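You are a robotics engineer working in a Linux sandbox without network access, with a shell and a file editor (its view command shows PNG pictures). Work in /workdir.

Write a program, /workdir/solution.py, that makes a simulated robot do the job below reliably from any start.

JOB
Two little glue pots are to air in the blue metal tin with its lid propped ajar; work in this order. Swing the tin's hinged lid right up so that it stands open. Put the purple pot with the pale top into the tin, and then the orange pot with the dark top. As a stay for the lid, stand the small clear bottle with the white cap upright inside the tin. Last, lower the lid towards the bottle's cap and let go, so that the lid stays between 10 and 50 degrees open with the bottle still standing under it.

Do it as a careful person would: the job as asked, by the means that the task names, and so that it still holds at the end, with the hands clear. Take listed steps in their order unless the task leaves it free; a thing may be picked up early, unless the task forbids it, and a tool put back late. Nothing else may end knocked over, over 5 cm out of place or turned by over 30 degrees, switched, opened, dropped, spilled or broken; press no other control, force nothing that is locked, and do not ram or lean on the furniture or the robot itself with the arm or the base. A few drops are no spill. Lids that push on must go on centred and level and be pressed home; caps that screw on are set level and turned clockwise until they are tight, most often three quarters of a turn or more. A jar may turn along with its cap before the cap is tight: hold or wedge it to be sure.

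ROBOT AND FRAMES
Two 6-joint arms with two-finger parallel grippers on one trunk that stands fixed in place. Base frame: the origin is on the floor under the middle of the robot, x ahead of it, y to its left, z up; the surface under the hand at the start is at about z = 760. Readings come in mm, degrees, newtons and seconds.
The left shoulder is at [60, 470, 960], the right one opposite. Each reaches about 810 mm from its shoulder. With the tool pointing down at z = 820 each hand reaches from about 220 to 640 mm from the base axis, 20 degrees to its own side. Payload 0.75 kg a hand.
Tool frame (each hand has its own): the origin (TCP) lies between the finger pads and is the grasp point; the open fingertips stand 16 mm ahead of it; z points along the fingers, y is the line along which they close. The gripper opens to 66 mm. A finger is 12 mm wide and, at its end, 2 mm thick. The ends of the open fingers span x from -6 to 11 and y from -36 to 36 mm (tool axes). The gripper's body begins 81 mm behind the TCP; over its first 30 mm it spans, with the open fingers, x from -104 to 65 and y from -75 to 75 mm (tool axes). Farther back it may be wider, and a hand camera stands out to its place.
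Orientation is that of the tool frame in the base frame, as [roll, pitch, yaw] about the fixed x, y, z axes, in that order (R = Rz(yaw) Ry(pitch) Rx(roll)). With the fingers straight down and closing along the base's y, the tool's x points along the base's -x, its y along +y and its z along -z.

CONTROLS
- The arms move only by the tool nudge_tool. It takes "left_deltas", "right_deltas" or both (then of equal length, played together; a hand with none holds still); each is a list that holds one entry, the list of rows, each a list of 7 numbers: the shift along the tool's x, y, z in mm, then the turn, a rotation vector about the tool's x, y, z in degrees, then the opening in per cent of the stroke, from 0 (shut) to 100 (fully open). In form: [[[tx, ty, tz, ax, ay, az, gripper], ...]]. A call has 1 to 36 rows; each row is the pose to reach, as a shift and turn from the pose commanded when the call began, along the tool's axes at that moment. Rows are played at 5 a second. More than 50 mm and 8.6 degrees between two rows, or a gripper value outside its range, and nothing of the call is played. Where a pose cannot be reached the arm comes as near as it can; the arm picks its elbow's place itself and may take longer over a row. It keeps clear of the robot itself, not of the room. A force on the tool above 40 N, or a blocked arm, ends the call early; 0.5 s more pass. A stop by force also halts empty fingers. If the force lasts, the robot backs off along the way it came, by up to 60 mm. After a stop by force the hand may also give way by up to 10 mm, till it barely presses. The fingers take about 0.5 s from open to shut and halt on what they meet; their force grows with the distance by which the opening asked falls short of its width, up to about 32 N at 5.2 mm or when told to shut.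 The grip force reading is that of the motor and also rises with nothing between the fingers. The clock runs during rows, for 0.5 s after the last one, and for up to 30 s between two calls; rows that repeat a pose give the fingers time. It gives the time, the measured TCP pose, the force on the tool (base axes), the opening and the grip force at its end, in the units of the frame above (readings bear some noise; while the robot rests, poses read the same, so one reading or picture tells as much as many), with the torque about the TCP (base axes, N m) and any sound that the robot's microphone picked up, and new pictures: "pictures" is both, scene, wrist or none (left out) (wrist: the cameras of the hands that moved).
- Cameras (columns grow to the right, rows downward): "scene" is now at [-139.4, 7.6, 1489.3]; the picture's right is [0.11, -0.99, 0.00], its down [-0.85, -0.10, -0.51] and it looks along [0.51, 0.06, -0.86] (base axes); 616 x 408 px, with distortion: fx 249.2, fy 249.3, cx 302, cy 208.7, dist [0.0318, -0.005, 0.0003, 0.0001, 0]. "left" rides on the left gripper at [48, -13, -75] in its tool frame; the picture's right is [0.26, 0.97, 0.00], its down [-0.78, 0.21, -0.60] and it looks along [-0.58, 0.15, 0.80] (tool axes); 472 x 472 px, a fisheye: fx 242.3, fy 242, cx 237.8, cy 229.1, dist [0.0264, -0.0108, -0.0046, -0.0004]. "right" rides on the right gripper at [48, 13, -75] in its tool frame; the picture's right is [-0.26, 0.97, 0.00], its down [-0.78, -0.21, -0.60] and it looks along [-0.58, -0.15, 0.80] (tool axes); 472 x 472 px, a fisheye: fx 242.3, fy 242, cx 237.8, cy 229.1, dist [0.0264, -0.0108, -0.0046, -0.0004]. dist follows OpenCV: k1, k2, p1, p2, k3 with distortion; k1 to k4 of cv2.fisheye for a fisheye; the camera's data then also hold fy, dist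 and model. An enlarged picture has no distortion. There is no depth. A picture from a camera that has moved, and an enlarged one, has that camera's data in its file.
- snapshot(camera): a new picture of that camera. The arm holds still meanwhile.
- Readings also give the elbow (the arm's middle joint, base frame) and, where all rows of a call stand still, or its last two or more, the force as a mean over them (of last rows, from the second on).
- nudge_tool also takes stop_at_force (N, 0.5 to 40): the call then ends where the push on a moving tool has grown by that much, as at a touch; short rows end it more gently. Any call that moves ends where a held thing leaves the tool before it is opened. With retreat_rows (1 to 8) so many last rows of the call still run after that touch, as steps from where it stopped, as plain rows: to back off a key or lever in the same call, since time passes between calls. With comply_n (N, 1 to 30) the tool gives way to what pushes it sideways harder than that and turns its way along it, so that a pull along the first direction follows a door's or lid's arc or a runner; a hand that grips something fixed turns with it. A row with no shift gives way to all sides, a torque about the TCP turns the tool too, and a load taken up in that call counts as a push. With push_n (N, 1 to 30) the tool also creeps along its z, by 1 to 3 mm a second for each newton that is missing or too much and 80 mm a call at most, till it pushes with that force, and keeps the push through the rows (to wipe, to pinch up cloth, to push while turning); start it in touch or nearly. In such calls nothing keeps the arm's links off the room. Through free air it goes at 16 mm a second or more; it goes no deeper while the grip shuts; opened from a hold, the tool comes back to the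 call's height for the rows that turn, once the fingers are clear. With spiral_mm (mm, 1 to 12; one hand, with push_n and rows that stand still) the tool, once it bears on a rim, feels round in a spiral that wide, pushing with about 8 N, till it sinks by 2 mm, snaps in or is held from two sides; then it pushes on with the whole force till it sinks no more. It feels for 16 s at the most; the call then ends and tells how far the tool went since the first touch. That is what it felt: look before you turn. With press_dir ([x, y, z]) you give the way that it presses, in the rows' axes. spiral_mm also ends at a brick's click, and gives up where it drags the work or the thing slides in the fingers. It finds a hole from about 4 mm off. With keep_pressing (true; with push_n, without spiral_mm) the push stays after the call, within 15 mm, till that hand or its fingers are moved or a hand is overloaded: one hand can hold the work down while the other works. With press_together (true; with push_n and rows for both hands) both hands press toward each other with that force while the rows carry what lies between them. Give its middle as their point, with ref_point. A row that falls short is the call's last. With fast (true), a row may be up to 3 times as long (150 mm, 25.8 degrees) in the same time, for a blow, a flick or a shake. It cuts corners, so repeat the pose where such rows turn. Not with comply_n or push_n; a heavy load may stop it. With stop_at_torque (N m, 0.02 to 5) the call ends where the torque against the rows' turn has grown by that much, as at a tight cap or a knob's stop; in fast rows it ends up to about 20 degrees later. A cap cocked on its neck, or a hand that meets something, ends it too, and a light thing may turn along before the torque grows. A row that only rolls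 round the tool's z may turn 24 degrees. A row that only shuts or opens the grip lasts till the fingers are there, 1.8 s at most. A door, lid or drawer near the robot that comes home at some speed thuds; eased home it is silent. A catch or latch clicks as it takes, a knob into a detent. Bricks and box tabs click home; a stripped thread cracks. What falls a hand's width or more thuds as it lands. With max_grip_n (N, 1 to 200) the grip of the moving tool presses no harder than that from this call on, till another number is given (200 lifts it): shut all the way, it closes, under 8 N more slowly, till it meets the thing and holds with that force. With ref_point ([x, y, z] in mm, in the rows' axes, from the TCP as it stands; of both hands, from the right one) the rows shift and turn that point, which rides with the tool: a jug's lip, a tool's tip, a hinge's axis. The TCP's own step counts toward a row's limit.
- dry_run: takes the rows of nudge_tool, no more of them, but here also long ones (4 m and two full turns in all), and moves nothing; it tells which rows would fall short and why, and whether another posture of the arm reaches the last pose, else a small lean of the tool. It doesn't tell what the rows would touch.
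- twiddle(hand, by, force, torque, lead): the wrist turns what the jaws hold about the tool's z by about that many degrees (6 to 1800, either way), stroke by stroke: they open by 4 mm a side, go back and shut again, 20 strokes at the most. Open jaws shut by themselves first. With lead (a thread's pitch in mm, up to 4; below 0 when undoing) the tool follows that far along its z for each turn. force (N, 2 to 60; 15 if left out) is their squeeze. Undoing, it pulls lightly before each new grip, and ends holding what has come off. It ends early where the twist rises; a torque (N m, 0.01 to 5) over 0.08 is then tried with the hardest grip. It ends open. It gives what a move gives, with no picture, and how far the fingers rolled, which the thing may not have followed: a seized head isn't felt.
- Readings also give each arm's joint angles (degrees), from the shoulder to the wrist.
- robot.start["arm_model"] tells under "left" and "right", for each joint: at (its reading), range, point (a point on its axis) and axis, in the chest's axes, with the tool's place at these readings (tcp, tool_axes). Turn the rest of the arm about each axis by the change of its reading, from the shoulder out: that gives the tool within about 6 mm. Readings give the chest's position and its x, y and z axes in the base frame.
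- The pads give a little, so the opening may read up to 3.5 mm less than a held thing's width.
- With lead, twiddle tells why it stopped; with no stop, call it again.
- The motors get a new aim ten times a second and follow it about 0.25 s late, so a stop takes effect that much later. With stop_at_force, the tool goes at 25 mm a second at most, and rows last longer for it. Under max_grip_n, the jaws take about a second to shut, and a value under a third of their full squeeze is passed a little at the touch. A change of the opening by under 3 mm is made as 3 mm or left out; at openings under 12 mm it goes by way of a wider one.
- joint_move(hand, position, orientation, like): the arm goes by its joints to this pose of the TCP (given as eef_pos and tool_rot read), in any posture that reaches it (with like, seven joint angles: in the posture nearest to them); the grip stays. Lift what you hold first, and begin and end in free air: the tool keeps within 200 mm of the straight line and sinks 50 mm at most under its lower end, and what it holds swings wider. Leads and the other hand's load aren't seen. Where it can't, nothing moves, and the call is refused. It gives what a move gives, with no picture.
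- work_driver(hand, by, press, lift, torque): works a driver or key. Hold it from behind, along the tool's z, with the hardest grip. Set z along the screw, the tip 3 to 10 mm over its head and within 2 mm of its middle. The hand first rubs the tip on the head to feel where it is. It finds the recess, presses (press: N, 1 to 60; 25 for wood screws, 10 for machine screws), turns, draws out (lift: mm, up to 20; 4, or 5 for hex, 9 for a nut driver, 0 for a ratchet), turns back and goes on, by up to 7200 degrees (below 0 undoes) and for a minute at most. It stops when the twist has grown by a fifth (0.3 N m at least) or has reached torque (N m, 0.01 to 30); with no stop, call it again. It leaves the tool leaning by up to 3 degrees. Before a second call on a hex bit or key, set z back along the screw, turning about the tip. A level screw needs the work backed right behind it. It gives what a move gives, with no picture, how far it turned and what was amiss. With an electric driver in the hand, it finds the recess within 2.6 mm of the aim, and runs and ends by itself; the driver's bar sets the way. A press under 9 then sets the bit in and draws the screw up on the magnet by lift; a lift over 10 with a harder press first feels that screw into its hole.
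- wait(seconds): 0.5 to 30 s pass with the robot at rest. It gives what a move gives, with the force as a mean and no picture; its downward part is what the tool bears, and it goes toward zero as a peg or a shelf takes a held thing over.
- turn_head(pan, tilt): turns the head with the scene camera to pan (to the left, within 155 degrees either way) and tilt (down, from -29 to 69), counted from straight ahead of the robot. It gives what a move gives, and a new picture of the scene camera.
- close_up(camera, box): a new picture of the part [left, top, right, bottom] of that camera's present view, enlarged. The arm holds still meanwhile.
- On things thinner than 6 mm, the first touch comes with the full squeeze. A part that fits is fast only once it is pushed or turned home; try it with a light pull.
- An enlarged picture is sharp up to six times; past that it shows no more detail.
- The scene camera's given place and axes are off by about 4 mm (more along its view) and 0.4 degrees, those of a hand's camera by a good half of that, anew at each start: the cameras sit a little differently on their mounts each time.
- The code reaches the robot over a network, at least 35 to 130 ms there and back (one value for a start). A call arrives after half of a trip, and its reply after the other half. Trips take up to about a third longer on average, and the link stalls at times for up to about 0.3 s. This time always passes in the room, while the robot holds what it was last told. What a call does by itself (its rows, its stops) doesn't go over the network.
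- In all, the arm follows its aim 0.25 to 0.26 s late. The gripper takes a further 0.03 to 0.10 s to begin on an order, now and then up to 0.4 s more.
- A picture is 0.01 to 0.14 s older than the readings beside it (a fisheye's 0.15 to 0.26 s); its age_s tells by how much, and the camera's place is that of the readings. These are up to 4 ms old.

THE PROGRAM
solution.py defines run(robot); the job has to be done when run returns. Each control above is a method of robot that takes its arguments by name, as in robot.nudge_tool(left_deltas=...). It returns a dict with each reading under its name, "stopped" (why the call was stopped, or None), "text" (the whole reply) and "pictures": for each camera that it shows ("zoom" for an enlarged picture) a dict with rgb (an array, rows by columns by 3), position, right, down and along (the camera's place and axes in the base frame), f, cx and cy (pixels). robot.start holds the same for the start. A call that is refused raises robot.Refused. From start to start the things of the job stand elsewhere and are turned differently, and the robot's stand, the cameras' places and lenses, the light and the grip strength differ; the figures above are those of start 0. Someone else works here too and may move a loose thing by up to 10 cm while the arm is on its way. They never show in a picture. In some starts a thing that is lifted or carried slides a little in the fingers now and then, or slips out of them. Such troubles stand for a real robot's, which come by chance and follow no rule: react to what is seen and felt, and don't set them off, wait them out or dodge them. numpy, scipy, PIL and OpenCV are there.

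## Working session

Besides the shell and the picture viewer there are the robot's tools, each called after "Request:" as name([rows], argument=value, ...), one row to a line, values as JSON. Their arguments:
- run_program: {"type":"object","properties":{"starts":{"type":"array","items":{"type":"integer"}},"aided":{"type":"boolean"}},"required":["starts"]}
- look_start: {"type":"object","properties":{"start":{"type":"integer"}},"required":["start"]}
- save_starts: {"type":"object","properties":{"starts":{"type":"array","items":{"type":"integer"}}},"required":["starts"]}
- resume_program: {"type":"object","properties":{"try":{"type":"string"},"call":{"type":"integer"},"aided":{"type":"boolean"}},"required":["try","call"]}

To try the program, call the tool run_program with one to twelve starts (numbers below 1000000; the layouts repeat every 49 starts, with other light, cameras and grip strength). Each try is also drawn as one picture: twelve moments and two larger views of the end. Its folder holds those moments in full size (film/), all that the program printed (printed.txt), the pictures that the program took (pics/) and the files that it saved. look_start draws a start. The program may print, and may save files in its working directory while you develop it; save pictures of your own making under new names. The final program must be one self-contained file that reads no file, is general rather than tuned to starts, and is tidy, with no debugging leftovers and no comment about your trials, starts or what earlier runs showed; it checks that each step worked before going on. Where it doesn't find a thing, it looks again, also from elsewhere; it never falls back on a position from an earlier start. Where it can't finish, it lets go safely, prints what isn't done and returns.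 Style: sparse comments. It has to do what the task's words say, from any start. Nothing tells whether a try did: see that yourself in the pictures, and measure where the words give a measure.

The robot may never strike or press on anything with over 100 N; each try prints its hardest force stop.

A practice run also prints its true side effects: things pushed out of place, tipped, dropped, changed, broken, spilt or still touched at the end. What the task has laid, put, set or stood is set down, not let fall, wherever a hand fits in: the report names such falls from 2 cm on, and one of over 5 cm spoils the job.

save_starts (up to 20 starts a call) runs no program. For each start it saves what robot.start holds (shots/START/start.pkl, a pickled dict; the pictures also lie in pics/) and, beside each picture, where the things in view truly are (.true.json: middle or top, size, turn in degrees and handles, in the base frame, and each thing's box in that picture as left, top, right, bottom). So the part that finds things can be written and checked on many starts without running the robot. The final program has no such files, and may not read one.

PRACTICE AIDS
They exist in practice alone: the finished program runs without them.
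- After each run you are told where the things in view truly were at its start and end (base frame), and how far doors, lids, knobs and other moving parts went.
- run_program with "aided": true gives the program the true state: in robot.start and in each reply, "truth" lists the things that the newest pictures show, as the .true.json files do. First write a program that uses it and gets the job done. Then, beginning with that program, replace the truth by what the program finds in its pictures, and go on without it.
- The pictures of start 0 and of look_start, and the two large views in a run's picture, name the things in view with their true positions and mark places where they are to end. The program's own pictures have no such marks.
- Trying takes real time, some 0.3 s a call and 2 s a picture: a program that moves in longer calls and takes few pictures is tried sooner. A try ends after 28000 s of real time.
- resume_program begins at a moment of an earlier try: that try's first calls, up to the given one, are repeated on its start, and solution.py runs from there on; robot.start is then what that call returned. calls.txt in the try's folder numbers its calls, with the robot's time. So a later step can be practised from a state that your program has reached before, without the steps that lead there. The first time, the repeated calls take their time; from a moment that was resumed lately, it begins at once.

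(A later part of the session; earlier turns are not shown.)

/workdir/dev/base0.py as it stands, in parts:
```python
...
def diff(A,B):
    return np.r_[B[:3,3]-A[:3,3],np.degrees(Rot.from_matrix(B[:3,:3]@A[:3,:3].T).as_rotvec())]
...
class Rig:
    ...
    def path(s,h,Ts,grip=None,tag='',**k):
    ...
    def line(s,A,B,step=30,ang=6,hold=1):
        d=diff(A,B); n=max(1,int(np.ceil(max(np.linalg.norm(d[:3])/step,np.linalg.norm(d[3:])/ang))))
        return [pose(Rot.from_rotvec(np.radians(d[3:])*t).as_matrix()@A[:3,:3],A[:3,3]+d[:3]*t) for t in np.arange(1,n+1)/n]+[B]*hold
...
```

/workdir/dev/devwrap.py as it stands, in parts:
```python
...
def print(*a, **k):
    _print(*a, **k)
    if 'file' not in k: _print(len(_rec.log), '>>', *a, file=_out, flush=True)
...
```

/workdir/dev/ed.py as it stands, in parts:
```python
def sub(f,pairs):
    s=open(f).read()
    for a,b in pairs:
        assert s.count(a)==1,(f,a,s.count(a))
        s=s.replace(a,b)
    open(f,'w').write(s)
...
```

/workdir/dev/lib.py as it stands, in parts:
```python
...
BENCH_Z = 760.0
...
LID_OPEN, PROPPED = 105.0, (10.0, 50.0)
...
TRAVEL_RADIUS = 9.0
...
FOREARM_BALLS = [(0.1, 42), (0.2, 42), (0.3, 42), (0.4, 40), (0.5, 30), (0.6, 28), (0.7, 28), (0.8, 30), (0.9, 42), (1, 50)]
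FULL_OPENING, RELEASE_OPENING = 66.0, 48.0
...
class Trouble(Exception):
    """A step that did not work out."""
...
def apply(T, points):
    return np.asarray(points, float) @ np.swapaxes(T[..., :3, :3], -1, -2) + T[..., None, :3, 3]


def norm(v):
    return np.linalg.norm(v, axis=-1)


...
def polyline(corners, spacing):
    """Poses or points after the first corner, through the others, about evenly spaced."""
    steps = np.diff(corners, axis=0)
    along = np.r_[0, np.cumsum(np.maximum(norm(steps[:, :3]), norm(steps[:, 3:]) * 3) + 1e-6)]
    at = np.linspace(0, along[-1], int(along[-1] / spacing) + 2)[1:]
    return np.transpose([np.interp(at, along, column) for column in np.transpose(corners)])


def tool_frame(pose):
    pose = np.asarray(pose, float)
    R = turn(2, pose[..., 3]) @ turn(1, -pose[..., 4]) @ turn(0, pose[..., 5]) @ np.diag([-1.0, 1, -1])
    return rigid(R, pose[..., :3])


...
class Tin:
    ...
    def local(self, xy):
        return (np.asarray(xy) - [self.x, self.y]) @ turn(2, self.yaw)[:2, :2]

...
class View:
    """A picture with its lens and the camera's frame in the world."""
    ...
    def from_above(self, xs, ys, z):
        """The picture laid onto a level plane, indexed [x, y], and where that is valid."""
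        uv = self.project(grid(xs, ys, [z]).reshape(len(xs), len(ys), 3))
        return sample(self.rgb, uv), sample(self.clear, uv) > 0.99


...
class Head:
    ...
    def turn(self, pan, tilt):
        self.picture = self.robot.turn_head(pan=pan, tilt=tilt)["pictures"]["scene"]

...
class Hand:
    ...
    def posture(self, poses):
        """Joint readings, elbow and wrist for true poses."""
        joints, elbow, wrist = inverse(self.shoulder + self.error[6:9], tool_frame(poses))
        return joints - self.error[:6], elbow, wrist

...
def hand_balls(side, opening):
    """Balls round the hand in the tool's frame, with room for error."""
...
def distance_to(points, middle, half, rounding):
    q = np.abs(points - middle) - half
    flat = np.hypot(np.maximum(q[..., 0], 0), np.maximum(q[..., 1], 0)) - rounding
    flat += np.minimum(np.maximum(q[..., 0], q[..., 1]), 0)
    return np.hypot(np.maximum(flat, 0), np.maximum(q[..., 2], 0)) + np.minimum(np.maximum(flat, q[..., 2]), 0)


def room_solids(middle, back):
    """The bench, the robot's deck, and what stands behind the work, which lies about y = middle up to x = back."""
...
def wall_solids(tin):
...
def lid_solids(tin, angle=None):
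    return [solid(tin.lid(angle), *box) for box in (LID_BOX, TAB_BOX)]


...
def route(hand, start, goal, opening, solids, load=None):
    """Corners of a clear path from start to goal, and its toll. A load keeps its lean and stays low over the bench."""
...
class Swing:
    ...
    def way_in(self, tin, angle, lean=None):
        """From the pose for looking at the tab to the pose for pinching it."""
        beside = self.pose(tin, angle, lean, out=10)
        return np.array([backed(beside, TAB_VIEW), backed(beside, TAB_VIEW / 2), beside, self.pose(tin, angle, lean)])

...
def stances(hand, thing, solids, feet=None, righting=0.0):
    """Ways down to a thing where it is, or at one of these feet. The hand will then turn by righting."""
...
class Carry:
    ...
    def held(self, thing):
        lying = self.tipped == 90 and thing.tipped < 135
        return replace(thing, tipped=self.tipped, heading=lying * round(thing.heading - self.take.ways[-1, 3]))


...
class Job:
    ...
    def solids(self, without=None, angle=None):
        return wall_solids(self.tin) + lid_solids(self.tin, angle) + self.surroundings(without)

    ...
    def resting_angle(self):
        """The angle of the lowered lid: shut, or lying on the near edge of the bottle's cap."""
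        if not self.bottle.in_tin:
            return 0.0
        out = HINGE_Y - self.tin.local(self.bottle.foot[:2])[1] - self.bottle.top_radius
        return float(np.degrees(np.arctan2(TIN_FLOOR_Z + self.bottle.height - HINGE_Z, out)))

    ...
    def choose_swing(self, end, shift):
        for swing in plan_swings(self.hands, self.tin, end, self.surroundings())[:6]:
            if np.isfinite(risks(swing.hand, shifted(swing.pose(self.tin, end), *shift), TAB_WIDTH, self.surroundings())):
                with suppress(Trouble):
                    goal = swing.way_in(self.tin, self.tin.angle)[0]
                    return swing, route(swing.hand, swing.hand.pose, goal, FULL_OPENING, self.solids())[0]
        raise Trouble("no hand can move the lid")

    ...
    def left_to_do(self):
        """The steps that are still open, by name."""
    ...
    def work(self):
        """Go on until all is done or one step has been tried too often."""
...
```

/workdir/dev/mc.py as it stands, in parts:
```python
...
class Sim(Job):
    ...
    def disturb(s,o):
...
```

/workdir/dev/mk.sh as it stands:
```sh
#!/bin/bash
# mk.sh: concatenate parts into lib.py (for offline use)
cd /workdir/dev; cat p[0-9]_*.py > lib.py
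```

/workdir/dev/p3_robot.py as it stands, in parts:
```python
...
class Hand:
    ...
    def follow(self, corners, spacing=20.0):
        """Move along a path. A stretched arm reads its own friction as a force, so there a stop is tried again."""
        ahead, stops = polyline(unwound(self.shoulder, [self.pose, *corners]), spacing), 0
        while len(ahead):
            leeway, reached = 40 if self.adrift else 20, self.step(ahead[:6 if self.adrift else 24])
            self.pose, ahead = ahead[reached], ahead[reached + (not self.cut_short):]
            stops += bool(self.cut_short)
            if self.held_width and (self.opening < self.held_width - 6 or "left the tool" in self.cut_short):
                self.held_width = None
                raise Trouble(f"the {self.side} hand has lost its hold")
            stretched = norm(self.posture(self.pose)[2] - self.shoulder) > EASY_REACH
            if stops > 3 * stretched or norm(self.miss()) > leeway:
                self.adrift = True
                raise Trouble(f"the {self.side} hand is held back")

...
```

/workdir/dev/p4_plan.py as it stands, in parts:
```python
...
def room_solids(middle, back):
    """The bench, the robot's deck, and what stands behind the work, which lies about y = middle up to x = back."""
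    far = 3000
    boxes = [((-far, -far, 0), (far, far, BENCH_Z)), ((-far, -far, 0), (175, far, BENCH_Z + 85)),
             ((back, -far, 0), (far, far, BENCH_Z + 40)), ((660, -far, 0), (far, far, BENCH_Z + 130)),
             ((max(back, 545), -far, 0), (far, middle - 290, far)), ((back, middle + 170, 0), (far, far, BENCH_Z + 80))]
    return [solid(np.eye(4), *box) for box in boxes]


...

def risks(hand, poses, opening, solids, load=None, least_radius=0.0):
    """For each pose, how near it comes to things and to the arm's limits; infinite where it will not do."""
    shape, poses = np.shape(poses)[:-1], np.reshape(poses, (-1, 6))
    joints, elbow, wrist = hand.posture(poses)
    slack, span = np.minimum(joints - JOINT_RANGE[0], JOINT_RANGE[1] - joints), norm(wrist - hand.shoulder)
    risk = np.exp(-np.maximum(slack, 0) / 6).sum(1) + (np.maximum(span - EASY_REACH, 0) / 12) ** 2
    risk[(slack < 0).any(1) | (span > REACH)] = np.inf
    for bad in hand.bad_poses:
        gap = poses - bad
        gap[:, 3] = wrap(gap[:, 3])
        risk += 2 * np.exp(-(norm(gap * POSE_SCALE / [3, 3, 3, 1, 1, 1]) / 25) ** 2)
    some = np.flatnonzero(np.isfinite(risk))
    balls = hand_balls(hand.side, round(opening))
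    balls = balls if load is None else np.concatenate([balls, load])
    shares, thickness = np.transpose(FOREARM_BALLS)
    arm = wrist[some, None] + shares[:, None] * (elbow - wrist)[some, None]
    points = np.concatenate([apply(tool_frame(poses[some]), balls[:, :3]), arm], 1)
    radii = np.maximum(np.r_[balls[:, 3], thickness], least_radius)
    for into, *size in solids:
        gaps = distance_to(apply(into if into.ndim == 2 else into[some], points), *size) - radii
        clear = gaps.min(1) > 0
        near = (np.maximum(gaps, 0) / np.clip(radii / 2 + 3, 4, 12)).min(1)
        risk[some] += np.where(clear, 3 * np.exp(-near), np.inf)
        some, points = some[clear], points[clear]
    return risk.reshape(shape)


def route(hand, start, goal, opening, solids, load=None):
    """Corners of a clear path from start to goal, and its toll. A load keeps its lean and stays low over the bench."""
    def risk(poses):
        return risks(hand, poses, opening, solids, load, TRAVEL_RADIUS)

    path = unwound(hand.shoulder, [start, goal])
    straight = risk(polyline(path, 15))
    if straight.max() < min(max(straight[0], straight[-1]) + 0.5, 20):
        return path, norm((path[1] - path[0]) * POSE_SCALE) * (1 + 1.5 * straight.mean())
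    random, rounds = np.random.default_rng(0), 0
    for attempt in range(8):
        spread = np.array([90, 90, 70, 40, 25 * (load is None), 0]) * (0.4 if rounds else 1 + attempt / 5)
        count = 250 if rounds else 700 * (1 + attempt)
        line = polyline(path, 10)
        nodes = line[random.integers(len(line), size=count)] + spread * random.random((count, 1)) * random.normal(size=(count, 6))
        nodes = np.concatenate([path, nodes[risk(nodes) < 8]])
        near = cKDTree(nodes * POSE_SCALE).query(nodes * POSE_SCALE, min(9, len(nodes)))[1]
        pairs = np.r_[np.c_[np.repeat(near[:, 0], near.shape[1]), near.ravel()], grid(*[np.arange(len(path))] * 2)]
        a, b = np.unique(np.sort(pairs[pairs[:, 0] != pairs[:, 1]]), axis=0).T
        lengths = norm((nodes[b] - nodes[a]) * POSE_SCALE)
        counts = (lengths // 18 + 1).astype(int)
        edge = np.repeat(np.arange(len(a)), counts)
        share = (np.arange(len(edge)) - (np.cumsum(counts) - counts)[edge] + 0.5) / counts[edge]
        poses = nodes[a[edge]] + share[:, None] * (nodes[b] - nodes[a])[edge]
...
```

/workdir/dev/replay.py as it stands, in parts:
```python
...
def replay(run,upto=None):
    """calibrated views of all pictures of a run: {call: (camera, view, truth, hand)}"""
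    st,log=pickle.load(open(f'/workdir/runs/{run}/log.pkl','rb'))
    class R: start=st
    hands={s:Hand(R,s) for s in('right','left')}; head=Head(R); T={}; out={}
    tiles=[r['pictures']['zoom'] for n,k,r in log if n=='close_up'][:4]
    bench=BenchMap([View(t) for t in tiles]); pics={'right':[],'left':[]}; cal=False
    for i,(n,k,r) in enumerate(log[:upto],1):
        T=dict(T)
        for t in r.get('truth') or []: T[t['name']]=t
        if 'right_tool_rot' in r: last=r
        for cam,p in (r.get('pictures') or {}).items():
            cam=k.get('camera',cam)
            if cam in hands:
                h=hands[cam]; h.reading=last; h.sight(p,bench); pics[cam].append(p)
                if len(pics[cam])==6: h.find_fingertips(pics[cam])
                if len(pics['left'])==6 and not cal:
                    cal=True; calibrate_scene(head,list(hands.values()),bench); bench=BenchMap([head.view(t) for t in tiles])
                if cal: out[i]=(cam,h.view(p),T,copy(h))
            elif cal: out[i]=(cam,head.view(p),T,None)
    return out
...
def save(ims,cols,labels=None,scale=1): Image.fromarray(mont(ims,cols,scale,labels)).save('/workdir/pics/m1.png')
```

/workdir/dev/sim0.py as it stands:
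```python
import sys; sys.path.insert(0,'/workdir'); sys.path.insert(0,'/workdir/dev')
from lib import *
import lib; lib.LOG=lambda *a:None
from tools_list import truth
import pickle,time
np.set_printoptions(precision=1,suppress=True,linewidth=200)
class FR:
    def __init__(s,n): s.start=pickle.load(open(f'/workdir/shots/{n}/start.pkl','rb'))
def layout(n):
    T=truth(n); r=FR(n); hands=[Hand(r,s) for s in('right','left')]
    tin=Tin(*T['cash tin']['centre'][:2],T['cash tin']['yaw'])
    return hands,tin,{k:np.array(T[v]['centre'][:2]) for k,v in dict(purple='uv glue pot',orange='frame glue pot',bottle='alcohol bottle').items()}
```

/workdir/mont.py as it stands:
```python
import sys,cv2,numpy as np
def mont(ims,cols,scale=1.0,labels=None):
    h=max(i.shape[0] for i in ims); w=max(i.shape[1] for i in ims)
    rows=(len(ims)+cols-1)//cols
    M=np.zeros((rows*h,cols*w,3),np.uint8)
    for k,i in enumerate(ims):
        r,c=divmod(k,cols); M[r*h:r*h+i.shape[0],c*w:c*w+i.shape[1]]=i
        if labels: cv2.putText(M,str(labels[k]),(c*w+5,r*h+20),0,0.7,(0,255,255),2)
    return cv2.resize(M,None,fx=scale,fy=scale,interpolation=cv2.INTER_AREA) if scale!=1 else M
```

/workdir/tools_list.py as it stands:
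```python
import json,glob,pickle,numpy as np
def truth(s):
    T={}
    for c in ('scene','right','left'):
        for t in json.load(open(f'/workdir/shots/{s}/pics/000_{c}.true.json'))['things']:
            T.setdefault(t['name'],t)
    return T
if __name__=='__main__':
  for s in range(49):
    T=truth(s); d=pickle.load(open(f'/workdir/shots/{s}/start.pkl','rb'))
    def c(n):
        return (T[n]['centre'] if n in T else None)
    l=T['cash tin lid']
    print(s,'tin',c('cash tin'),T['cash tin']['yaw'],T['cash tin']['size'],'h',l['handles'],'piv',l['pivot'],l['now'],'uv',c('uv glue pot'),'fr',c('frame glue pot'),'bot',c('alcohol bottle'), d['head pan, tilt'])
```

```bash
cd /workdir/dev && cat mc.py && cat mc2.py && cat ed.py && cat dev.sh
```

```text
# offline Monte Carlo of the planner alone: mc.py FIRST LAST [what]   (what: none/tin/pot/bottle/any)
from sim0 import *
import sys,io,contextlib
class Sim(Job):
    def __init__(s,n,rng,what):
        s.hands,tin,P=layout(n); s.robot=type('R',(),{'Refused':KeyError}); s.rng=rng; s.what=what
        s.things=job_things(); s.bottle=s.things[-1]; s.tin=s.home=tin; s.way_out,s.loads,s.tries={},{},Counter(); s.trace=[]
        s.bench=type('B',(),{'is_bare':staticmethod(lambda f:np.ones(len(f),bool))})
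        for t,k in zip(s.things,P): t.foot=np.r_[P[k],BENCH_Z]
        for h in s.hands:
            h.pose=h.rest.astype(float); h.follow=lambda *a,**k:None
    def disturb(s,o):
        if s.what!=o: return
        s.what=None
        for _ in range(200):
            d=s.rng.uniform(50,100)*turn(2,s.rng.uniform(0,360))[:,0]
            if o=='tin':
                t=replace(s.tin,x=s.tin.x+d[0],y=s.tin.y+d[1]); c=apply(t.body(),grid(*TIN_BOX.T))
                ok=all(t.outside_by(x.foot[:2])>25 for x in s.things if not x.in_tin) and c[:,0].min()>225 and not ((c[:,0]>530)&(c[:,1]>s.home.y+230)).any()
                if ok: s.move_tin(t); s.trace.append(f'<tin {t.x:.0f},{t.y:.0f}>'); break
            else:
                th=next(t for t in s.things if t.name==o); f=th.foot+d
                ok=s.tin.outside_by(f[:2])>25 and all(norm(x.foot-f)>42 for x in s.things if x is not th) and 240<f[0]<(505 if o=='bottle' else 550)
                if ok: th.foot=f; s.trace.append(f'<{o} {f[0]:.0f},{f[1]:.0f} gap {s.tin.outside_by(f[:2])-17:.0f}>'); break
        raise Trouble('moved')
    def clear_hands(s): pass
    def survey(s): pass
    def swing_lid(s,end):
        sw,_=s.choose_swing(end,(0,0)); s.disturb('tin'); s.trace.append(f'lid{sw.cost:.0f}'); s.tin=replace(s.tin,angle=LID_OPEN if end>100 else s.resting_angle())
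    def slide_tin(s,p):
        s.choose_swing(0.,p-[s.tin.x,s.tin.y]); s.disturb('tin'); s.trace.append(f'slide{norm(p-[s.tin.x,s.tin.y]):.0f}'); s.move_tin(replace(s.tin,x=p[0],y=p[1]))
    def pick_up(s,t,c):
        s.disturb(t.name); s.c=(t,c)
    def set_down(s,hand,path,leave):
        t,c=s.c; t.foot=leave.feet; t.placed=t.in_tin; s.trace.append(f'{t.name[0]}{"T" if t.in_tin else "b"}{c.cost:.0f}^{path[:,2].max()-760:.0f}')
def trial(k,what):
    rng=np.random.default_rng(k)
    w={'none':None,'tin':'tin','pot':['purple pot','orange pot'][k//49%2 if k>98 else k%2],'bottle':'bottle'}[what]
    s=Sim(k%49,rng,w); t0=time.time(); lib.MOST_TRIES=4
    with contextlib.redirect_stdout(io.StringIO()) as o: s.work()
    bad=bool(s.left_to_do()); msgs=sorted({l.split(': ')[-1] for l in o.getvalue().split('\n') if l and 'moved' not in l})
    return s,f"{'FAIL' if bad else 'ok'} {k} yaw {s.tin.yaw:.0f} {' '.join(s.trace)} {msgs or ''} {time.time()-t0:.0f}s"
if __name__=='__main__':
    ks=range(int(sys.argv[1]),int(sys.argv[2])) if ',' not in sys.argv[1] else map(int,sys.argv[1].strip(',').split(','))
    for k in ks: print(trial(k,sys.argv[3])[1],flush=True)
# quick feasibility of disturbed places: mc2.py FIRST LAST what
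from mc import *
for k in range(int(sys.argv[1]),int(sys.argv[2])):
    rng=np.random.default_rng(k); what=sys.argv[3]
    w=['purple pot','orange pot'][k//49%2] if what=='pot' else what
    s=Sim(k%49,rng,w); t0=time.time()
    with suppress(Trouble): s.disturb(w)
    s.tin=replace(s.tin,angle=LID_OPEN); t=next(t for t in s.things if t.name==w)
    if w!='purple pot':
        for o in s.things[:s.things.index(t)]: o.foot=None
    c=s.carries(t)
    print('ok' if c else 'FAIL',k,f'yaw {s.tin.yaw:.0f} at {s.tin.x:.0f},{s.tin.y:.0f}',*s.trace,f'{c[0].cost:.0f}' if c else '',f'{time.time()-t0:.0f}s',flush=True)
def sub(f,pairs):
    s=open(f).read()
    for a,b in pairs:
        assert s.count(a)==1,(f,a,s.count(a))
        s=s.replace(a,b)
    open(f,'w').write(s)
def between(f,a,b):
    s=open(f).read(); i=s.index(a); return s[i:s.index(b,i)] if b else s[i:]
#!/bin/bash
# dev.sh [-x extra.py] [RUN NCALLS]
cd /workdir/dev; ./mk.sh; cat lib.py devwrap.py > ../solution.py
while [ "$1" = -x ]; do cat $2 >> ../solution.py; shift 2; done
if [ -n "$1" ]; then echo "REPLAY = ('$1', $2)" >> ../solution.py; fi
python -m py_compile ../solution.py
```

```bash
cd /workdir/dev && ./mk.sh && cat > k2.py <<'E'
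# collect route cases from undisturbed offline jobs
from mc import *
cases=[]
class S2(Sim):
    def set_down(s,hand,path,leave):
        t,c=s.c
        load=c.held(t).load(c.take.leans)
        cases.append((s.n,'there',hand.side,hand.rest.astype(float),c.take.ways[0],FULL_OPENING,s.solids(),None,s.tin))
        cases.append((s.n,'onward',hand.side,c.take.ways[0],c.leave.ways[0],34,s.solids(t),load,s.tin))
        Sim.set_down(s,hand,path,leave)
        cases.append((s.n,'back',hand.side,c.leave.ways[0],hand.rest.astype(float),FULL_OPENING,s.solids(),None,s.tin))
    def swing_lid(s,end):
        sw,p=s.choose_swing(end,(0,0))
        cases.append((s.n,'totab',sw.hand.side,p[0],p[-1],FULL_OPENING,s.solids(),None,s.tin))
        s.tin=replace(s.tin,angle=LID_OPEN if end>100 else s.resting_angle())
        cases.append((s.n,'fromtab',sw.hand.side,sw.way_in(s.tin,s.tin.angle)[0],p[0],FULL_OPENING,s.solids(),None,s.tin))
for n in range(int(sys.argv[1]),49,2):
    s=S2(n,None,None); s.n=n; lib.MOST_TRIES=4; t0=time.time()
    s.work(); print(n,bool(s.left_to_do()),*s.trace,f'{time.time()-t0:.0f}s',flush=True)
pickle.dump(cases,open(f'sets/routes{sys.argv[1]}.pkl','wb'))
E
export OMP_NUM_THREADS=1; (python3 k2.py 0 > /tmp/k2_0.txt 2>&1 & python3 k2.py 1 > /tmp/k2_1.txt 2>&1; wait); sort -n /tmp/k2_?.txt
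```

```text
Still running in the background as job /tmp/bash_jobs.1000/9e5fa93a9bb5 (pid 3862).
```

```bash
cd /workdir/dev && sort -n /tmp/k2_?.txt; cat > k3.py <<'E'
# route benchmark: gap to the lid away from the ends
from sim0 import *
cases=pickle.load(open(f'sets/routes{sys.argv[1]}.pkl','rb'))
H={}
out=[]
for n,kind,side,a,b,op,solids,load,tin in cases:
    if n not in H: H[n]={h.side:h for h in layout(n)[0]}
    h=H[n][side]; t0=time.time()
    try: path,toll=route(h,a,b,op,solids,load)
    except Trouble: out.append((n,kind,-99,-99,0,0,0,0)); continue
    dt=time.time()-t0
    P=polyline(path,3); far=np.minimum(norm(P[:,:3]-a[:3]),norm(P[:,:3]-b[:3]))>30
    if not far.any(): continue
    P=P[far]; q,el,wr=h.posture(P); balls=hand_balls(side,round(op)); balls=balls if load is None else np.r_[balls,load]
    sh,th=np.transpose(FOREARM_BALLS)
    pts=np.concatenate([apply(tool_frame(P),balls[:,:3]),wr[:,None]+sh[:,None]*(el-wr)[:,None]],1); rad=np.r_[balls[:,3],th]
    G=[(distance_to(apply(i,pts),*s)-rad).min() for i,*s in solids]
    out.append((n,kind,min(G[4:6]),min(G[:4]+G[6:]),norm(np.diff(path[:,:3],axis=0)).sum(),path[:,2].max(),path[:,0].min(),dt))
pickle.dump(out,open(f'/tmp/k3_{sys.argv[2]}_{sys.argv[1]}.pkl','wb'))
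E
cat > k4.py <<'E'
import pickle,sys,numpy as np
np.set_printoptions(precision=0,suppress=True,linewidth=200)
for v in sys.argv[1:]:
    o=pickle.load(open(f'/tmp/k3_{v}_0.pkl','rb'))+pickle.load(open(f'/tmp/k3_{v}_1.pkl','rb'))
    print(v)
    for kind in 'there onward back totab fromtab'.split():
        a=np.array([x[2:] for x in o if x[1]==kind]); f=(a[:,0]==-99).sum(); a=a[a[:,0]>-99]
        print(f' {kind:8s} fail {f} lid',np.sort(a[:,0])[:10],'other',np.sort(a[:,1])[:8],f'len {a[:,2].mean():.0f} z {a[:,3].mean():.0f}/{a[:,3].max():.0f} xmin {a[:,4].min():.0f} t {a[:,5].mean():.1f}/{a[:,5].max():.1f}')
E
export OMP_NUM_THREADS=1; (python3 k3.py 0 a & python3 k3.py 1 a; wait); python3 k4.py a
```

```text
0 False pT3^125 oT5^122 bT4^197 26s
1 False pT4^135 oT5^117 bT9^194 24s
2 False pT6^124 oT9^123 bT4^225 33s
3 False pT3^121 oT5^137 bT2^193 23s
4 False pT5^129 oT9^123 bT9^194 11s
5 False pT3^117 oT4^127 bT5^179 22s
6 False pT2^130 oT5^130 bT6^192 23s
7 False bb6^139 pT3^122 oT8^116 bT1^214 34s
8 False pT8^185 ob18^77 oT9^122 bT1^188 40s
9 False pT5^143 oT6^130 bT1^178 20s
10 False pb15^91 pT7^120 ob21^160 oT12^123 bT1^197 44s
11 False pT3^135 oT3^123 bT7^187 18s
12 False pT8^117 ob17^77 oT10^288 bT1^192 45s
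13 False pT4^117 oT4^122 bT7^184 15s
14 False pb12^78 pT3^130 oT5^156 bT3^179 34s
15 False bb8^139 pT3^135 oT4^122 bT3^179 46s
16 False bb6^139 pT3^121 oT6^128 bT2^179 51s
17 False slide25 pT3^123 oT3^137 bT8^185 31s
18 False slide25 pT3^137 oT5^152 bT1^178 29s
19 False pT3^135 oT6^123 bT8^197 24s
20 False pT4^120 oT14^131 bT1^185 30s
21 False pT3^123 oT4^120 bT2^179 23s
22 False pT2^129 oT6^124 bT3^187 19s
23 False bb6^139 pT3^117 oT6^129 bT1^197 38s
24 False pT4^137 oT5^127 bT8^199 19s
25 False pT3^192 oT7^307 bT4^179 42s
26 False slide25 pT5^118 oT7^127 bT1^196 19s
27 False pT8^234 oT4^207 bT3^179 24s
28 False pT8^137 oT7^122 bT6^179 27s
29 False pT3^124 oT8^155 bT1^196 25s
30 False pT4^129 oT4^123 bT8^207 47s
31 False pT3^121 oT4^130 bT5^187 18s
32 False pT4^217 oT4^209 bT1^199 41s
33 False slide25 pT4^118 oT6^128 bT1^183 24s
34 False pT3^127 oT3^117 bT1^185 24s
35 False pT3^117 oT3^122 bT6^190 19s
36 False pT4^126 oT7^116 bT3^195 28s
37 False pT3^122 oT5^122 bT2^178 21s
38 False bb6^139 pT3^122 oT4^130 bT4^238 64s
39 False ob10^78 pT6^126 oT4^117 bT5^179 29s
40 False pT3^119 oT6^120 bT3^179 15s
41 False pT3^233 oT7^147 bT4^192 25s
42 False pT3^216 oT7^288 bT3^179 41s
43 False bb6^139 pT3^123 oT4^126 bT2^179 54s
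44 False slide25 pT4^134 oT4^130 bT8^185 30s
45 False bb5^139 pT4^122 oT5^121 bT1^277 56s
46 False pT4^130 oT5^122 bT2^184 14s
47 False pT4^137 oT4^129 bT3^198 22s
48 False pT5^129 ob14^77 oT5^135 bT0^190 60s
a
 there    fail 0 lid [11. 12. 13. 13. 13. 13. 14. 15. 15. 16.] other [ 4. 15. 19. 22. 26. 27. 27. 30.] len 396 z 1100/1102 xmin 136 t 0.3/3.2
 onward   fail 0 lid [-1. -1. -0.  0.  2.  2.  3.  3.  3.  3.] other [-1.  0.  1.  2.  3.  3.  3.  3.] len 290 z 913/1067 xmin 220 t 1.3/3.4
 back     fail 0 lid [ 5.  9. 10. 10. 11. 11. 11. 12. 14. 17.] other [37. 38. 39. 40. 44. 44. 44. 45.] len 506 z 1100/1103 xmin 223 t 0.9/3.3
 totab    fail 0 lid [16. 16. 16. 26. 37. 37. 39. 39. 40. 42.] other [15. 21. 22. 22. 23. 24. 30. 31.] len 457 z 1100/1100 xmin 242 t 0.0/2.9
 fromtab  fail 0 lid [16. 16. 16. 28. 39. 40. 44. 44. 45. 45.] other [22. 25. 31. 35. 37. 38. 38. 43.] len 456 z 1100/1100 xmin 242 t 0.1/3.1
```

```bash
cd /workdir/dev && python3 - <<'E'
from ed import *
sub('p4_plan.py',[
('def risks(hand, poses, opening, solids, load=None, least_radius=0.0):\n    """For each pose, how near it comes to things and to the arm\'s limits; infinite where it will not do."""',
 'def risks(hand, poses, opening, solids, load=None, least_radius=0.0, grazing=0.0):\n    """For each pose, how near it comes to things and to the arm\'s limits; infinite where it will not do."""'),
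("""        clear = gaps.min(1) > 0
        near = (np.maximum(gaps, 0) / np.clip(radii / 2 + 3, 4, 12)).min(1)
        risk[some] += np.where(clear, 3 * np.exp(-near), np.inf)
""","""        gaps, clear = np.maximum(gaps, 0), gaps.min(1) > 0
        near = (gaps / np.clip(radii / 2 + 3, 4, 12)).min(1)
        risk[some] += np.where(clear, 3 * np.exp(-near) + grazing * np.exp(-gaps.min(1) / 4), np.inf)
"""),
("return risks(hand, poses, opening, solids, load, TRAVEL_RADIUS)\n\n    path","return risks(hand, poses, opening, solids, load, TRAVEL_RADIUS, 40)\n\n    path"),
("nodes[risk(nodes) < 8]","nodes[risk(nodes) < 20]"),
("min(max(straight[0], straight[-1]) + 0.5, 20)","min(max(straight[0], straight[-1]) + 0.5, 10)"),
])
sub('p3_robot.py',[
("""            stretched = norm(""","""            if self.held_width and "thud" in self.reading["text"]:
                raise Trouble("something was heard to fall")
            stretched = norm("""),
])
E
./mk.sh; export OMP_NUM_THREADS=1; (python3 k3.py 0 b & python3 k3.py 1 b; wait); python3 k4.py b
python3 - <<'E'
import pickle
o=pickle.load(open('/tmp/k3_b_0.pkl','rb'))+pickle.load(open('/tmp/k3_b_1.pkl','rb'))
for x in o:
    if min(x[2:4])<8: print(x[0],x[1],*['%.0f'%v for v in x[2:]])
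E
```

```text
b
 there    fail 0 lid [11. 13. 13. 15. 15. 16. 19. 21. 21. 22.] other [12. 15. 19. 22. 26. 27. 27. 28.] len 397 z 1100/1110 xmin 136 t 0.3/3.3
 onward   fail 0 lid [ 9.  9. 11. 12. 12. 12. 13. 13. 13. 13.] other [15. 16. 16. 16. 16. 17. 18. 18.] len 305 z 925/1136 xmin 214 t 1.2/3.7
 back     fail 0 lid [17. 20. 21. 22. 23. 23. 24. 25. 25. 25.] other [37. 38. 39. 40. 40. 43. 44. 44.] len 508 z 1100/1103 xmin 242 t 0.8/3.2
 totab    fail 0 lid [26. 36. 37. 37. 37. 37. 39. 39. 40. 42.] other [15. 21. 22. 22. 23. 24. 30. 31.] len 457 z 1100/1100 xmin 239 t 0.2/2.7
 fromtab  fail 0 lid [28. 32. 33. 39. 40. 40. 44. 44. 45. 45.] other [22. 25. 31. 35. 37. 38. 38. 43.] len 456 z 1100/1100 xmin 226 t 0.1/2.8
```

```bash
cd /workdir/dev; cat mcd.py; export OMP_NUM_THREADS=1; for k in 67 89 176 263 265 285; do python3 mc2.py $k $((k+1)) pot; done; sed -n 296,312p p4_plan.py
```

```text
from mc import *
import lib
_r=lib.route
def r(hand,a,b,o,s,load=None):
    t=time.time()
    try: p,toll=_r(hand,a,b,o,s,load)
    except Trouble:
        print('     route fails',hand.side,load is not None,a,b,f'{time.time()-t:.1f}s',file=sys.stderr); raise
    if load is not None: print('     route',hand.side,a,b,f'toll {toll/300:.1f} top {p[:,2].max():.0f} {time.time()-t:.1f}s',file=sys.stderr)
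    return p,toll
lib.route=r
_c=Sim.carry
def c(s,t,cs):
    print(t.name,t.foot,len(cs),[(x.hand.side[0],int(x.take.leans),'T' if x.leave.feet[2]>760 else 'b',round(x.cost,1)) for x in cs[:8]],file=sys.stderr); _c(s,t,cs)
Sim.carry=c
s,l=trial(int(sys.argv[1]),sys.argv[2]); print(l,s.tin)
FAIL 67 yaw -161 at 471,-52 <orange pot 506,-216 gap 65>  1s
FAIL 89 yaw 95 at 436,-98 <orange pot 505,-258 gap 29>  2s
FAIL 176 yaw -146 at 445,-147 <orange pot 535,-267 gap 48>  3s
FAIL 263 yaw -161 at 471,-52 <orange pot 506,-222 gap 70>  2s
FAIL 265 yaw -116 at 430,-18 <orange pot 531,-169 gap 55>  3s
FAIL 285 yaw 95 at 436,-98 <orange pot 513,-241 gap 13>  3s
    @cache
    def fetching(k, heading):
        stop, costs = replace(thing, foot=bench_feet[k], tipped=tipped, heading=heading), []
        for hand in hands:
            takes = stances(hand, stop, later_solids, None, min(tipped, 90))
            costs += list(takes.costs) if tipped else [carry.cost for carry in pair_up(hand, takes, leaves[hand])]
        return min(costs, default=np.inf) + 3 + norm(stop.foot - thing.foot) / 200

    leaves, relays = {hand: stances(hand, replace(thing, tipped=0.0), later_solids, tin_feet) for hand in hands}, []
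    for hand in hands:
        takes = stances(hand, thing, solids, None, max(thing.tipped - tipped, 0))
        for k, heading in product(range(len(bench_feet) * takes.costs.any()), range(0, 360, 45 if tipped == 90 else 360)):
            stops = stances(hand, replace(thing, tipped=tipped, heading=heading), later_solids, bench_feet[k, None])
            for carry in pair_up(hand, takes, stops):
                carry.tipped = tipped
                carry.cost += fetching(k, (heading + carry.held(thing).heading) % 360)
                relays.append(carry)
```

```bash
cd /workdir/dev && cat > k5.py <<'E'
from mc import *
def setup(k):
    rng=np.random.default_rng(k); w=['purple pot','orange pot'][k//49%2]
    s=Sim(k%49,rng,w)
    with suppress(Trouble): s.disturb(w)
    s.tin=replace(s.tin,angle=LID_OPEN); t=next(t for t in s.things if t.name==w)
    for o in s.things[:s.things.index(t)]: o.foot=None
    return s,t
def real():
    s=Sim(269%49,None,None); s.tin=replace(s.tin,angle=LID_OPEN); s.things[0].foot=None; t=s.things[1]; t.foot=np.array([508,-206,760.]); return s,t
def n(s,t,solids):
    out=[]
    for h in s.hands:
        st=stances(h,t,solids); out.append(f'{len(st.costs)}:{st.costs.min():.0f}' if len(st.costs) else '0')
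    return '/'.join(out)
for k in [67,89,176,263,265,285,'r']:
    s,t=real() if k=='r' else setup(k)
    base=s.solids(t); r=[f'base {n(s,t,base)}']
    r.append('shut '+n(s,t,s.solids(t,0.0)))
    room=lambda b:wall_solids(s.tin)+lid_solids(s.tin)+room_solids(s.home.y,b)
    r.append('back '+n(s,t,room(t.foot[0]+60)))
    lib.FULL_OPENING=48.; r.append('open48 '+n(s,t,base)); r.append('open48+back '+n(s,t,room(t.foot[0]+45)));lib.FULL_OPENING=66.
    old=lib.CARRY_LEANS; lib.CARRY_LEANS=np.arange(-70.,76,5); r.append('leans '+n(s,t,base)); lib.CARRY_LEANS=old
    print(k,f'yaw {s.tin.yaw:.0f}',s.tin.local(t.foot[:2]),*r,sep='  ')
E
OMP_NUM_THREADS=1 python3 k5.py
```

```text
67  yaw -161  [ 20.1 167. ]  base 0/0  shut 30:4/0  back 42:4/0  open48 7:8/0  open48+back 30:5/0  leans 0/0
89  yaw 95  [-165.7  -54.7]  base 0/0  shut 0/0  back 92:3/0  open48 12:7/0  open48+back 92:4/0  leans 0/0
176  yaw -146  [ -7.3 150.2]  base 0/0  shut 4:9/0  back 21:5/0  open48 0/0  open48+back 10:6/0  leans 0/0
263  yaw -161  [ 22. 172.]  base 0/0  shut 31:4/0  back 49:4/0  open48 8:8/0  open48+back 36:5/0  leans 0/0
265  yaw -116  [ 91.6 156.7]  base 0/0  shut 10:5/0  back 16:7/0  open48 0/0  open48+back 3:7/0  leans 0/0
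285  yaw 95  [-149.7  -64.3]  base 0/0  shut 0/0  back 55:4/0  open48 4:9/0  open48+back 45:5/0  leans 0/0
r  yaw -25  [ 120.5 -109.3]  base 0/0  shut 0/0  back 90:3/0  open48 9:7/0  open48+back 72:4/0  leans 0/0
```

```bash
cd /workdir/dev && cat > k6.py <<'E'
from replay import *
ims=[]
for run in sys.argv[1:]:
    st,log=pickle.load(open(f'/workdir/runs/{run}/log.pkl','rb'))
    tiles=[r['pictures']['zoom'] for n,k,r in log if n=='close_up'][:4]
    xs,ys=np.arange(760,200,-1.),np.arange(640,-640,-1.)
    im=np.zeros((len(xs),len(ys),3))
    p=[r['pictures']['scene'] for n,k,r in log if n=='turn_head'][0]
    for t in [p]+tiles:
        rgb,ok=View(t).from_above(xs,ys,760); im[ok]=rgb[ok]
    im=im.astype(np.uint8).copy()
    for x in (520,560,600): cv2.line(im,(0,760-x),(1279,760-x),(255,0,0),1)
    for y in range(-600,601,200): cv2.putText(im,str(y),(640-y,550),0,.5,(255,255,0))
    ims.append(im[60:])
save(ims,1)
E
python3 k6.py 026_start277 026_start278
```

```text
(no output)
```

View /workdir/pics/m1.png

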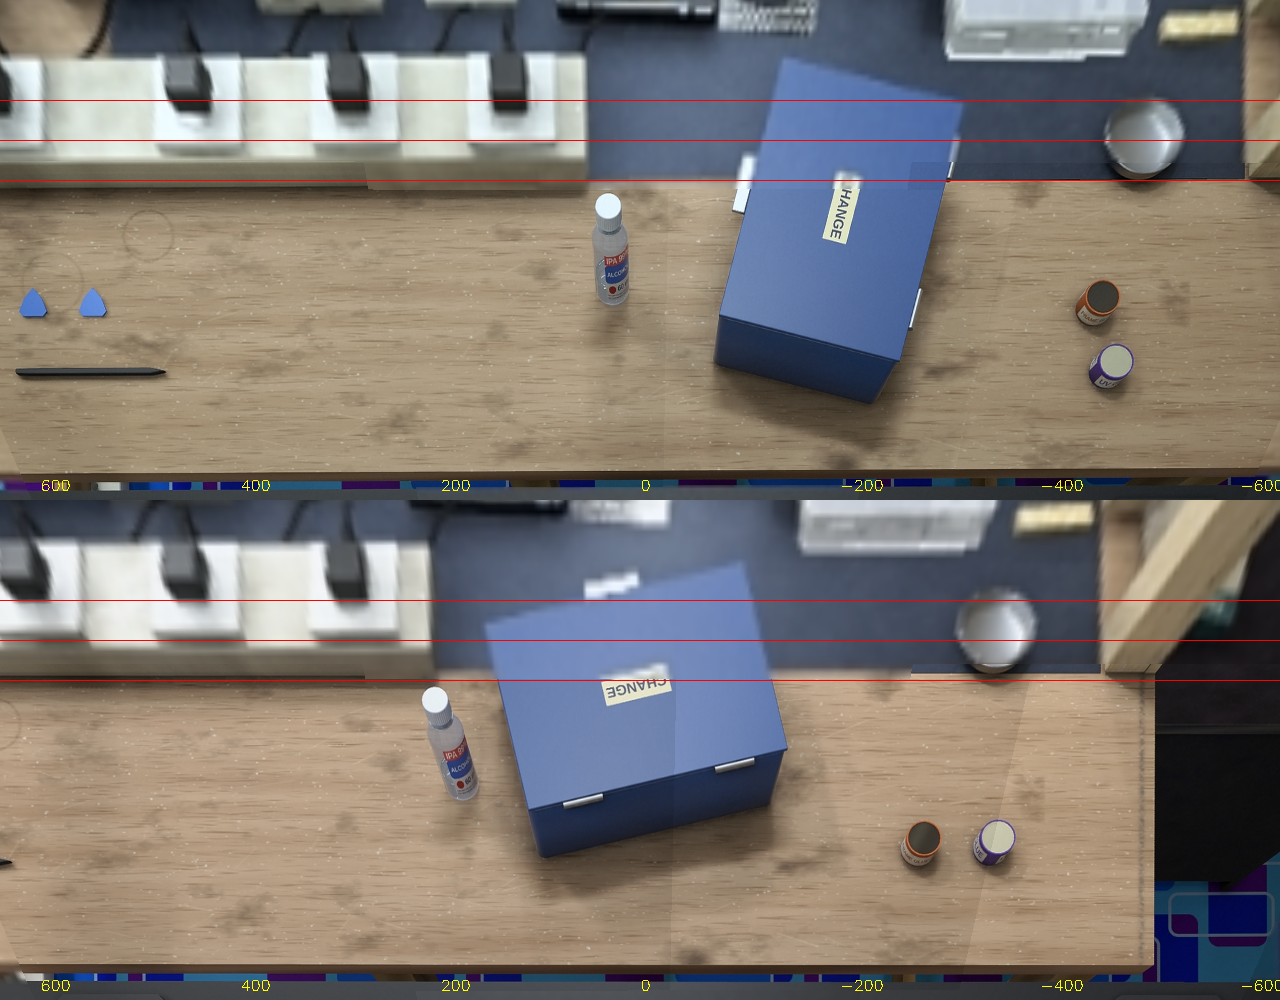

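```bash
cd /workdir/dev && python3 - <<'E'
from ed import *
sub('p4_plan.py',[
("""             ((back, -far, 0), (far, far, BENCH_Z + 40)), ((660, -far, 0), (far, far, BENCH_Z + 130)),
             ((max(back, 545), -far, 0), (far, middle - 290, far)), ((back, middle + 170, 0), (far, far, BENCH_Z + 80))]
""","""             ((610, -far, 0), (far, far, BENCH_Z + 40)), ((660, -far, 0), (far, far, BENCH_Z + 130)),
             ((back, -far, 0), (far, middle - 215, BENCH_Z + 25)), ((max(back, 545), -far, 0), (far, middle - 290, far)),
             ((back, middle + 170, 0), (far, far, BENCH_Z + 80))]
"""),
])
E
./mk.sh; export OMP_NUM_THREADS=1; for k in 67 89 176 263 265 285; do python3 mc2.py $k $((k+1)) pot; done; (timeout 500 python3 mc2.py 0 100 bottle > /tmp/b0.txt & timeout 500 python3 mc2.py 100 200 bottle > /tmp/b1.txt; wait); cat /tmp/b?.txt | wc -l; grep FAIL /tmp/b?.txt; cat /tmp/b?.txt | awk '{print $(NF-1)}' | sort -n | tail -12 | tr '\n' ' '
```

```text
ok 67 yaw -161 at 471,-52 <orange pot 506,-216 gap 65> 10 8s
ok 89 yaw 95 at 436,-98 <orange pot 505,-258 gap 29> 5 3s
ok 176 yaw -146 at 445,-147 <orange pot 535,-267 gap 48> 9 10s
ok 263 yaw -161 at 471,-52 <orange pot 506,-222 gap 70> 10 9s
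ok 265 yaw -116 at 430,-18 <orange pot 531,-169 gap 55> 12 9s
ok 285 yaw 95 at 436,-98 <orange pot 513,-241 gap 13> 6 2s
200
/tmp/b0.txt:FAIL 7 yaw -12 at 429,-27 <bottle 447,82 gap 8>  4s
10 10 11 12 12 13 13 14 14 14 15 15 
```

```bash
cd /workdir/dev && export OMP_NUM_THREADS=1; nohup python3 mc.py 0 49 tin > /tmp/t0.txt 2>&1 &
cd /workdir/dev; OMP_NUM_THREADS=1 nohup python3 mc.py 49 98 tin > /tmp/t1.txt 2>&1 &
cd /workdir/runs; cat 025_start270/printed.txt; grep -E "T cash tin \[|>>|NEXT|wrist tin|scene tin|lid |at tab|swing|slide" 025_start270/log.txt | grep -v "T cash tin lid" | cut -c1-130 | head -70
```

```text
Trying to put the purple pot into the tin: tipped.
Trying to put the purple pot into the tin: the tin is not where it was.
Done: the lid rests on the bottle, 19 degrees open.
1   T cash tin [433.0, -177.0, 795.0] 170.00 0
41 scene tin Tin(432.2,-176.4,169.3,0.0) 1.00
44 NEXT open the lid
44 swing right -1 -0.00 [  0.   0.   0.   0.   0.   0.   0. -12.] 0.86
47 wrist tin Tin(430.8,-176.5,169.1,-0.0) -0.59 all=1.00
49 wrist tin Tin(430.3,-176.3,169.1,-0.0) -0.12 all=1.00
50 at tab [-0.3 -0.8 -0.4]
51   T cash tin [433.0, -177.0, 795.0] 169.00 0
53   T cash tin [433.0, -178.0, 795.0] 169.00 0
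53 lid 104.00 [-0.5 -0.9  0.4] 50.00
58 scene tin Tin(430.3,-177.2,169.3,105.0) 1.00
61 NEXT put the purple pot into the tin
72 >> Trying to put the purple pot into the tin: tipped.
75 scene tin Tin(430.3,-177.3,169.3,105.0) 1.00
90 NEXT put the purple pot into the tin
107 scene tin Tin(430.3,-177.3,169.3,105.0) 1.01
109 NEXT put the purple pot into the tin
126 scene tin Tin(430.3,-177.3,169.3,105.0) 1.02
129 NEXT put the purple pot into the tin
137   T cash tin [435.0, -177.0, 795.0] 170.00 0
138   T cash tin [453.0, -178.0, 795.0] 173.00 0
139 wrist tin Tin(430.4,-175.0,169.5,105.0) 0.37 all=0.30
140 scene tin Tin(439.2,-176.0,172.6,94.1) 0.51
141 scene tin Tin(451.7,-177.7,172.7,96.9) 0.96
141 >> Trying to put the purple pot into the tin: the tin is not where it was.
142 scene tin Tin(451.5,-177.6,173.0,96.9) 1.00
153 scene tin Tin(450.6,-177.5,173.0,96.5) 0.90
156 NEXT open the lid
156 swing right -1 -0.00 [-8.] 0.31
158 wrist tin Tin(452.1,-176.0,172.9,97.2) -2.48 all=0.96
160 wrist tin Tin(451.5,-175.2,172.9,97.3) -2.26 all=0.94
161 at tab [-0.1 -0.   0.4]
162   T cash tin [454.0, -178.0, 795.0] 173.00 0
163 lid 104.00 [-0.2 -0.3  1.4] 50.00
168 scene tin Tin(451.6,-178.2,173.1,105.0) 0.94
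171 NEXT put the purple pot into the tin
181 wrist tin Tin(451.0,-177.4,172.7,105.0) -1.22 all=0.97
191 scene tin Tin(451.7,-178.2,173.1,105.0) 0.92
193 NEXT put the orange pot into the tin
203 wrist tin Tin(451.1,-178.1,173.0,105.0) -1.39 all=1.00
213 scene tin Tin(451.7,-178.1,173.2,105.0) 0.95
214 NEXT put the bottle into the tin
224 wrist tin Tin(452.0,-178.8,172.8,105.0) -0.98 all=0.97
233 scene tin Tin(451.6,-178.1,173.2,105.0) 0.95
234 NEXT lower the lid onto the bottle
234 swing right -1 -0.00 [-16. -16. -16. -16. -16. -12. -12.] 0.60
236 wrist tin Tin(452.0,-176.8,173.1,105.0) -3.14 all=0.95
238 wrist tin Tin(452.1,-175.9,172.9,105.0) -0.09 all=0.89
239 at tab [-0.2 -0.1 -0.5]
242   T cash tin [455.0, -177.0, 795.0] 173.00 0
242 lid 19.86 [-0.7  3.  -0.7] 50.00
247 scene tin Tin(454.4,-177.4,172.6,19.4) 0.96
247 >> Done: the lid rests on the bottle, 19 degrees open.
```

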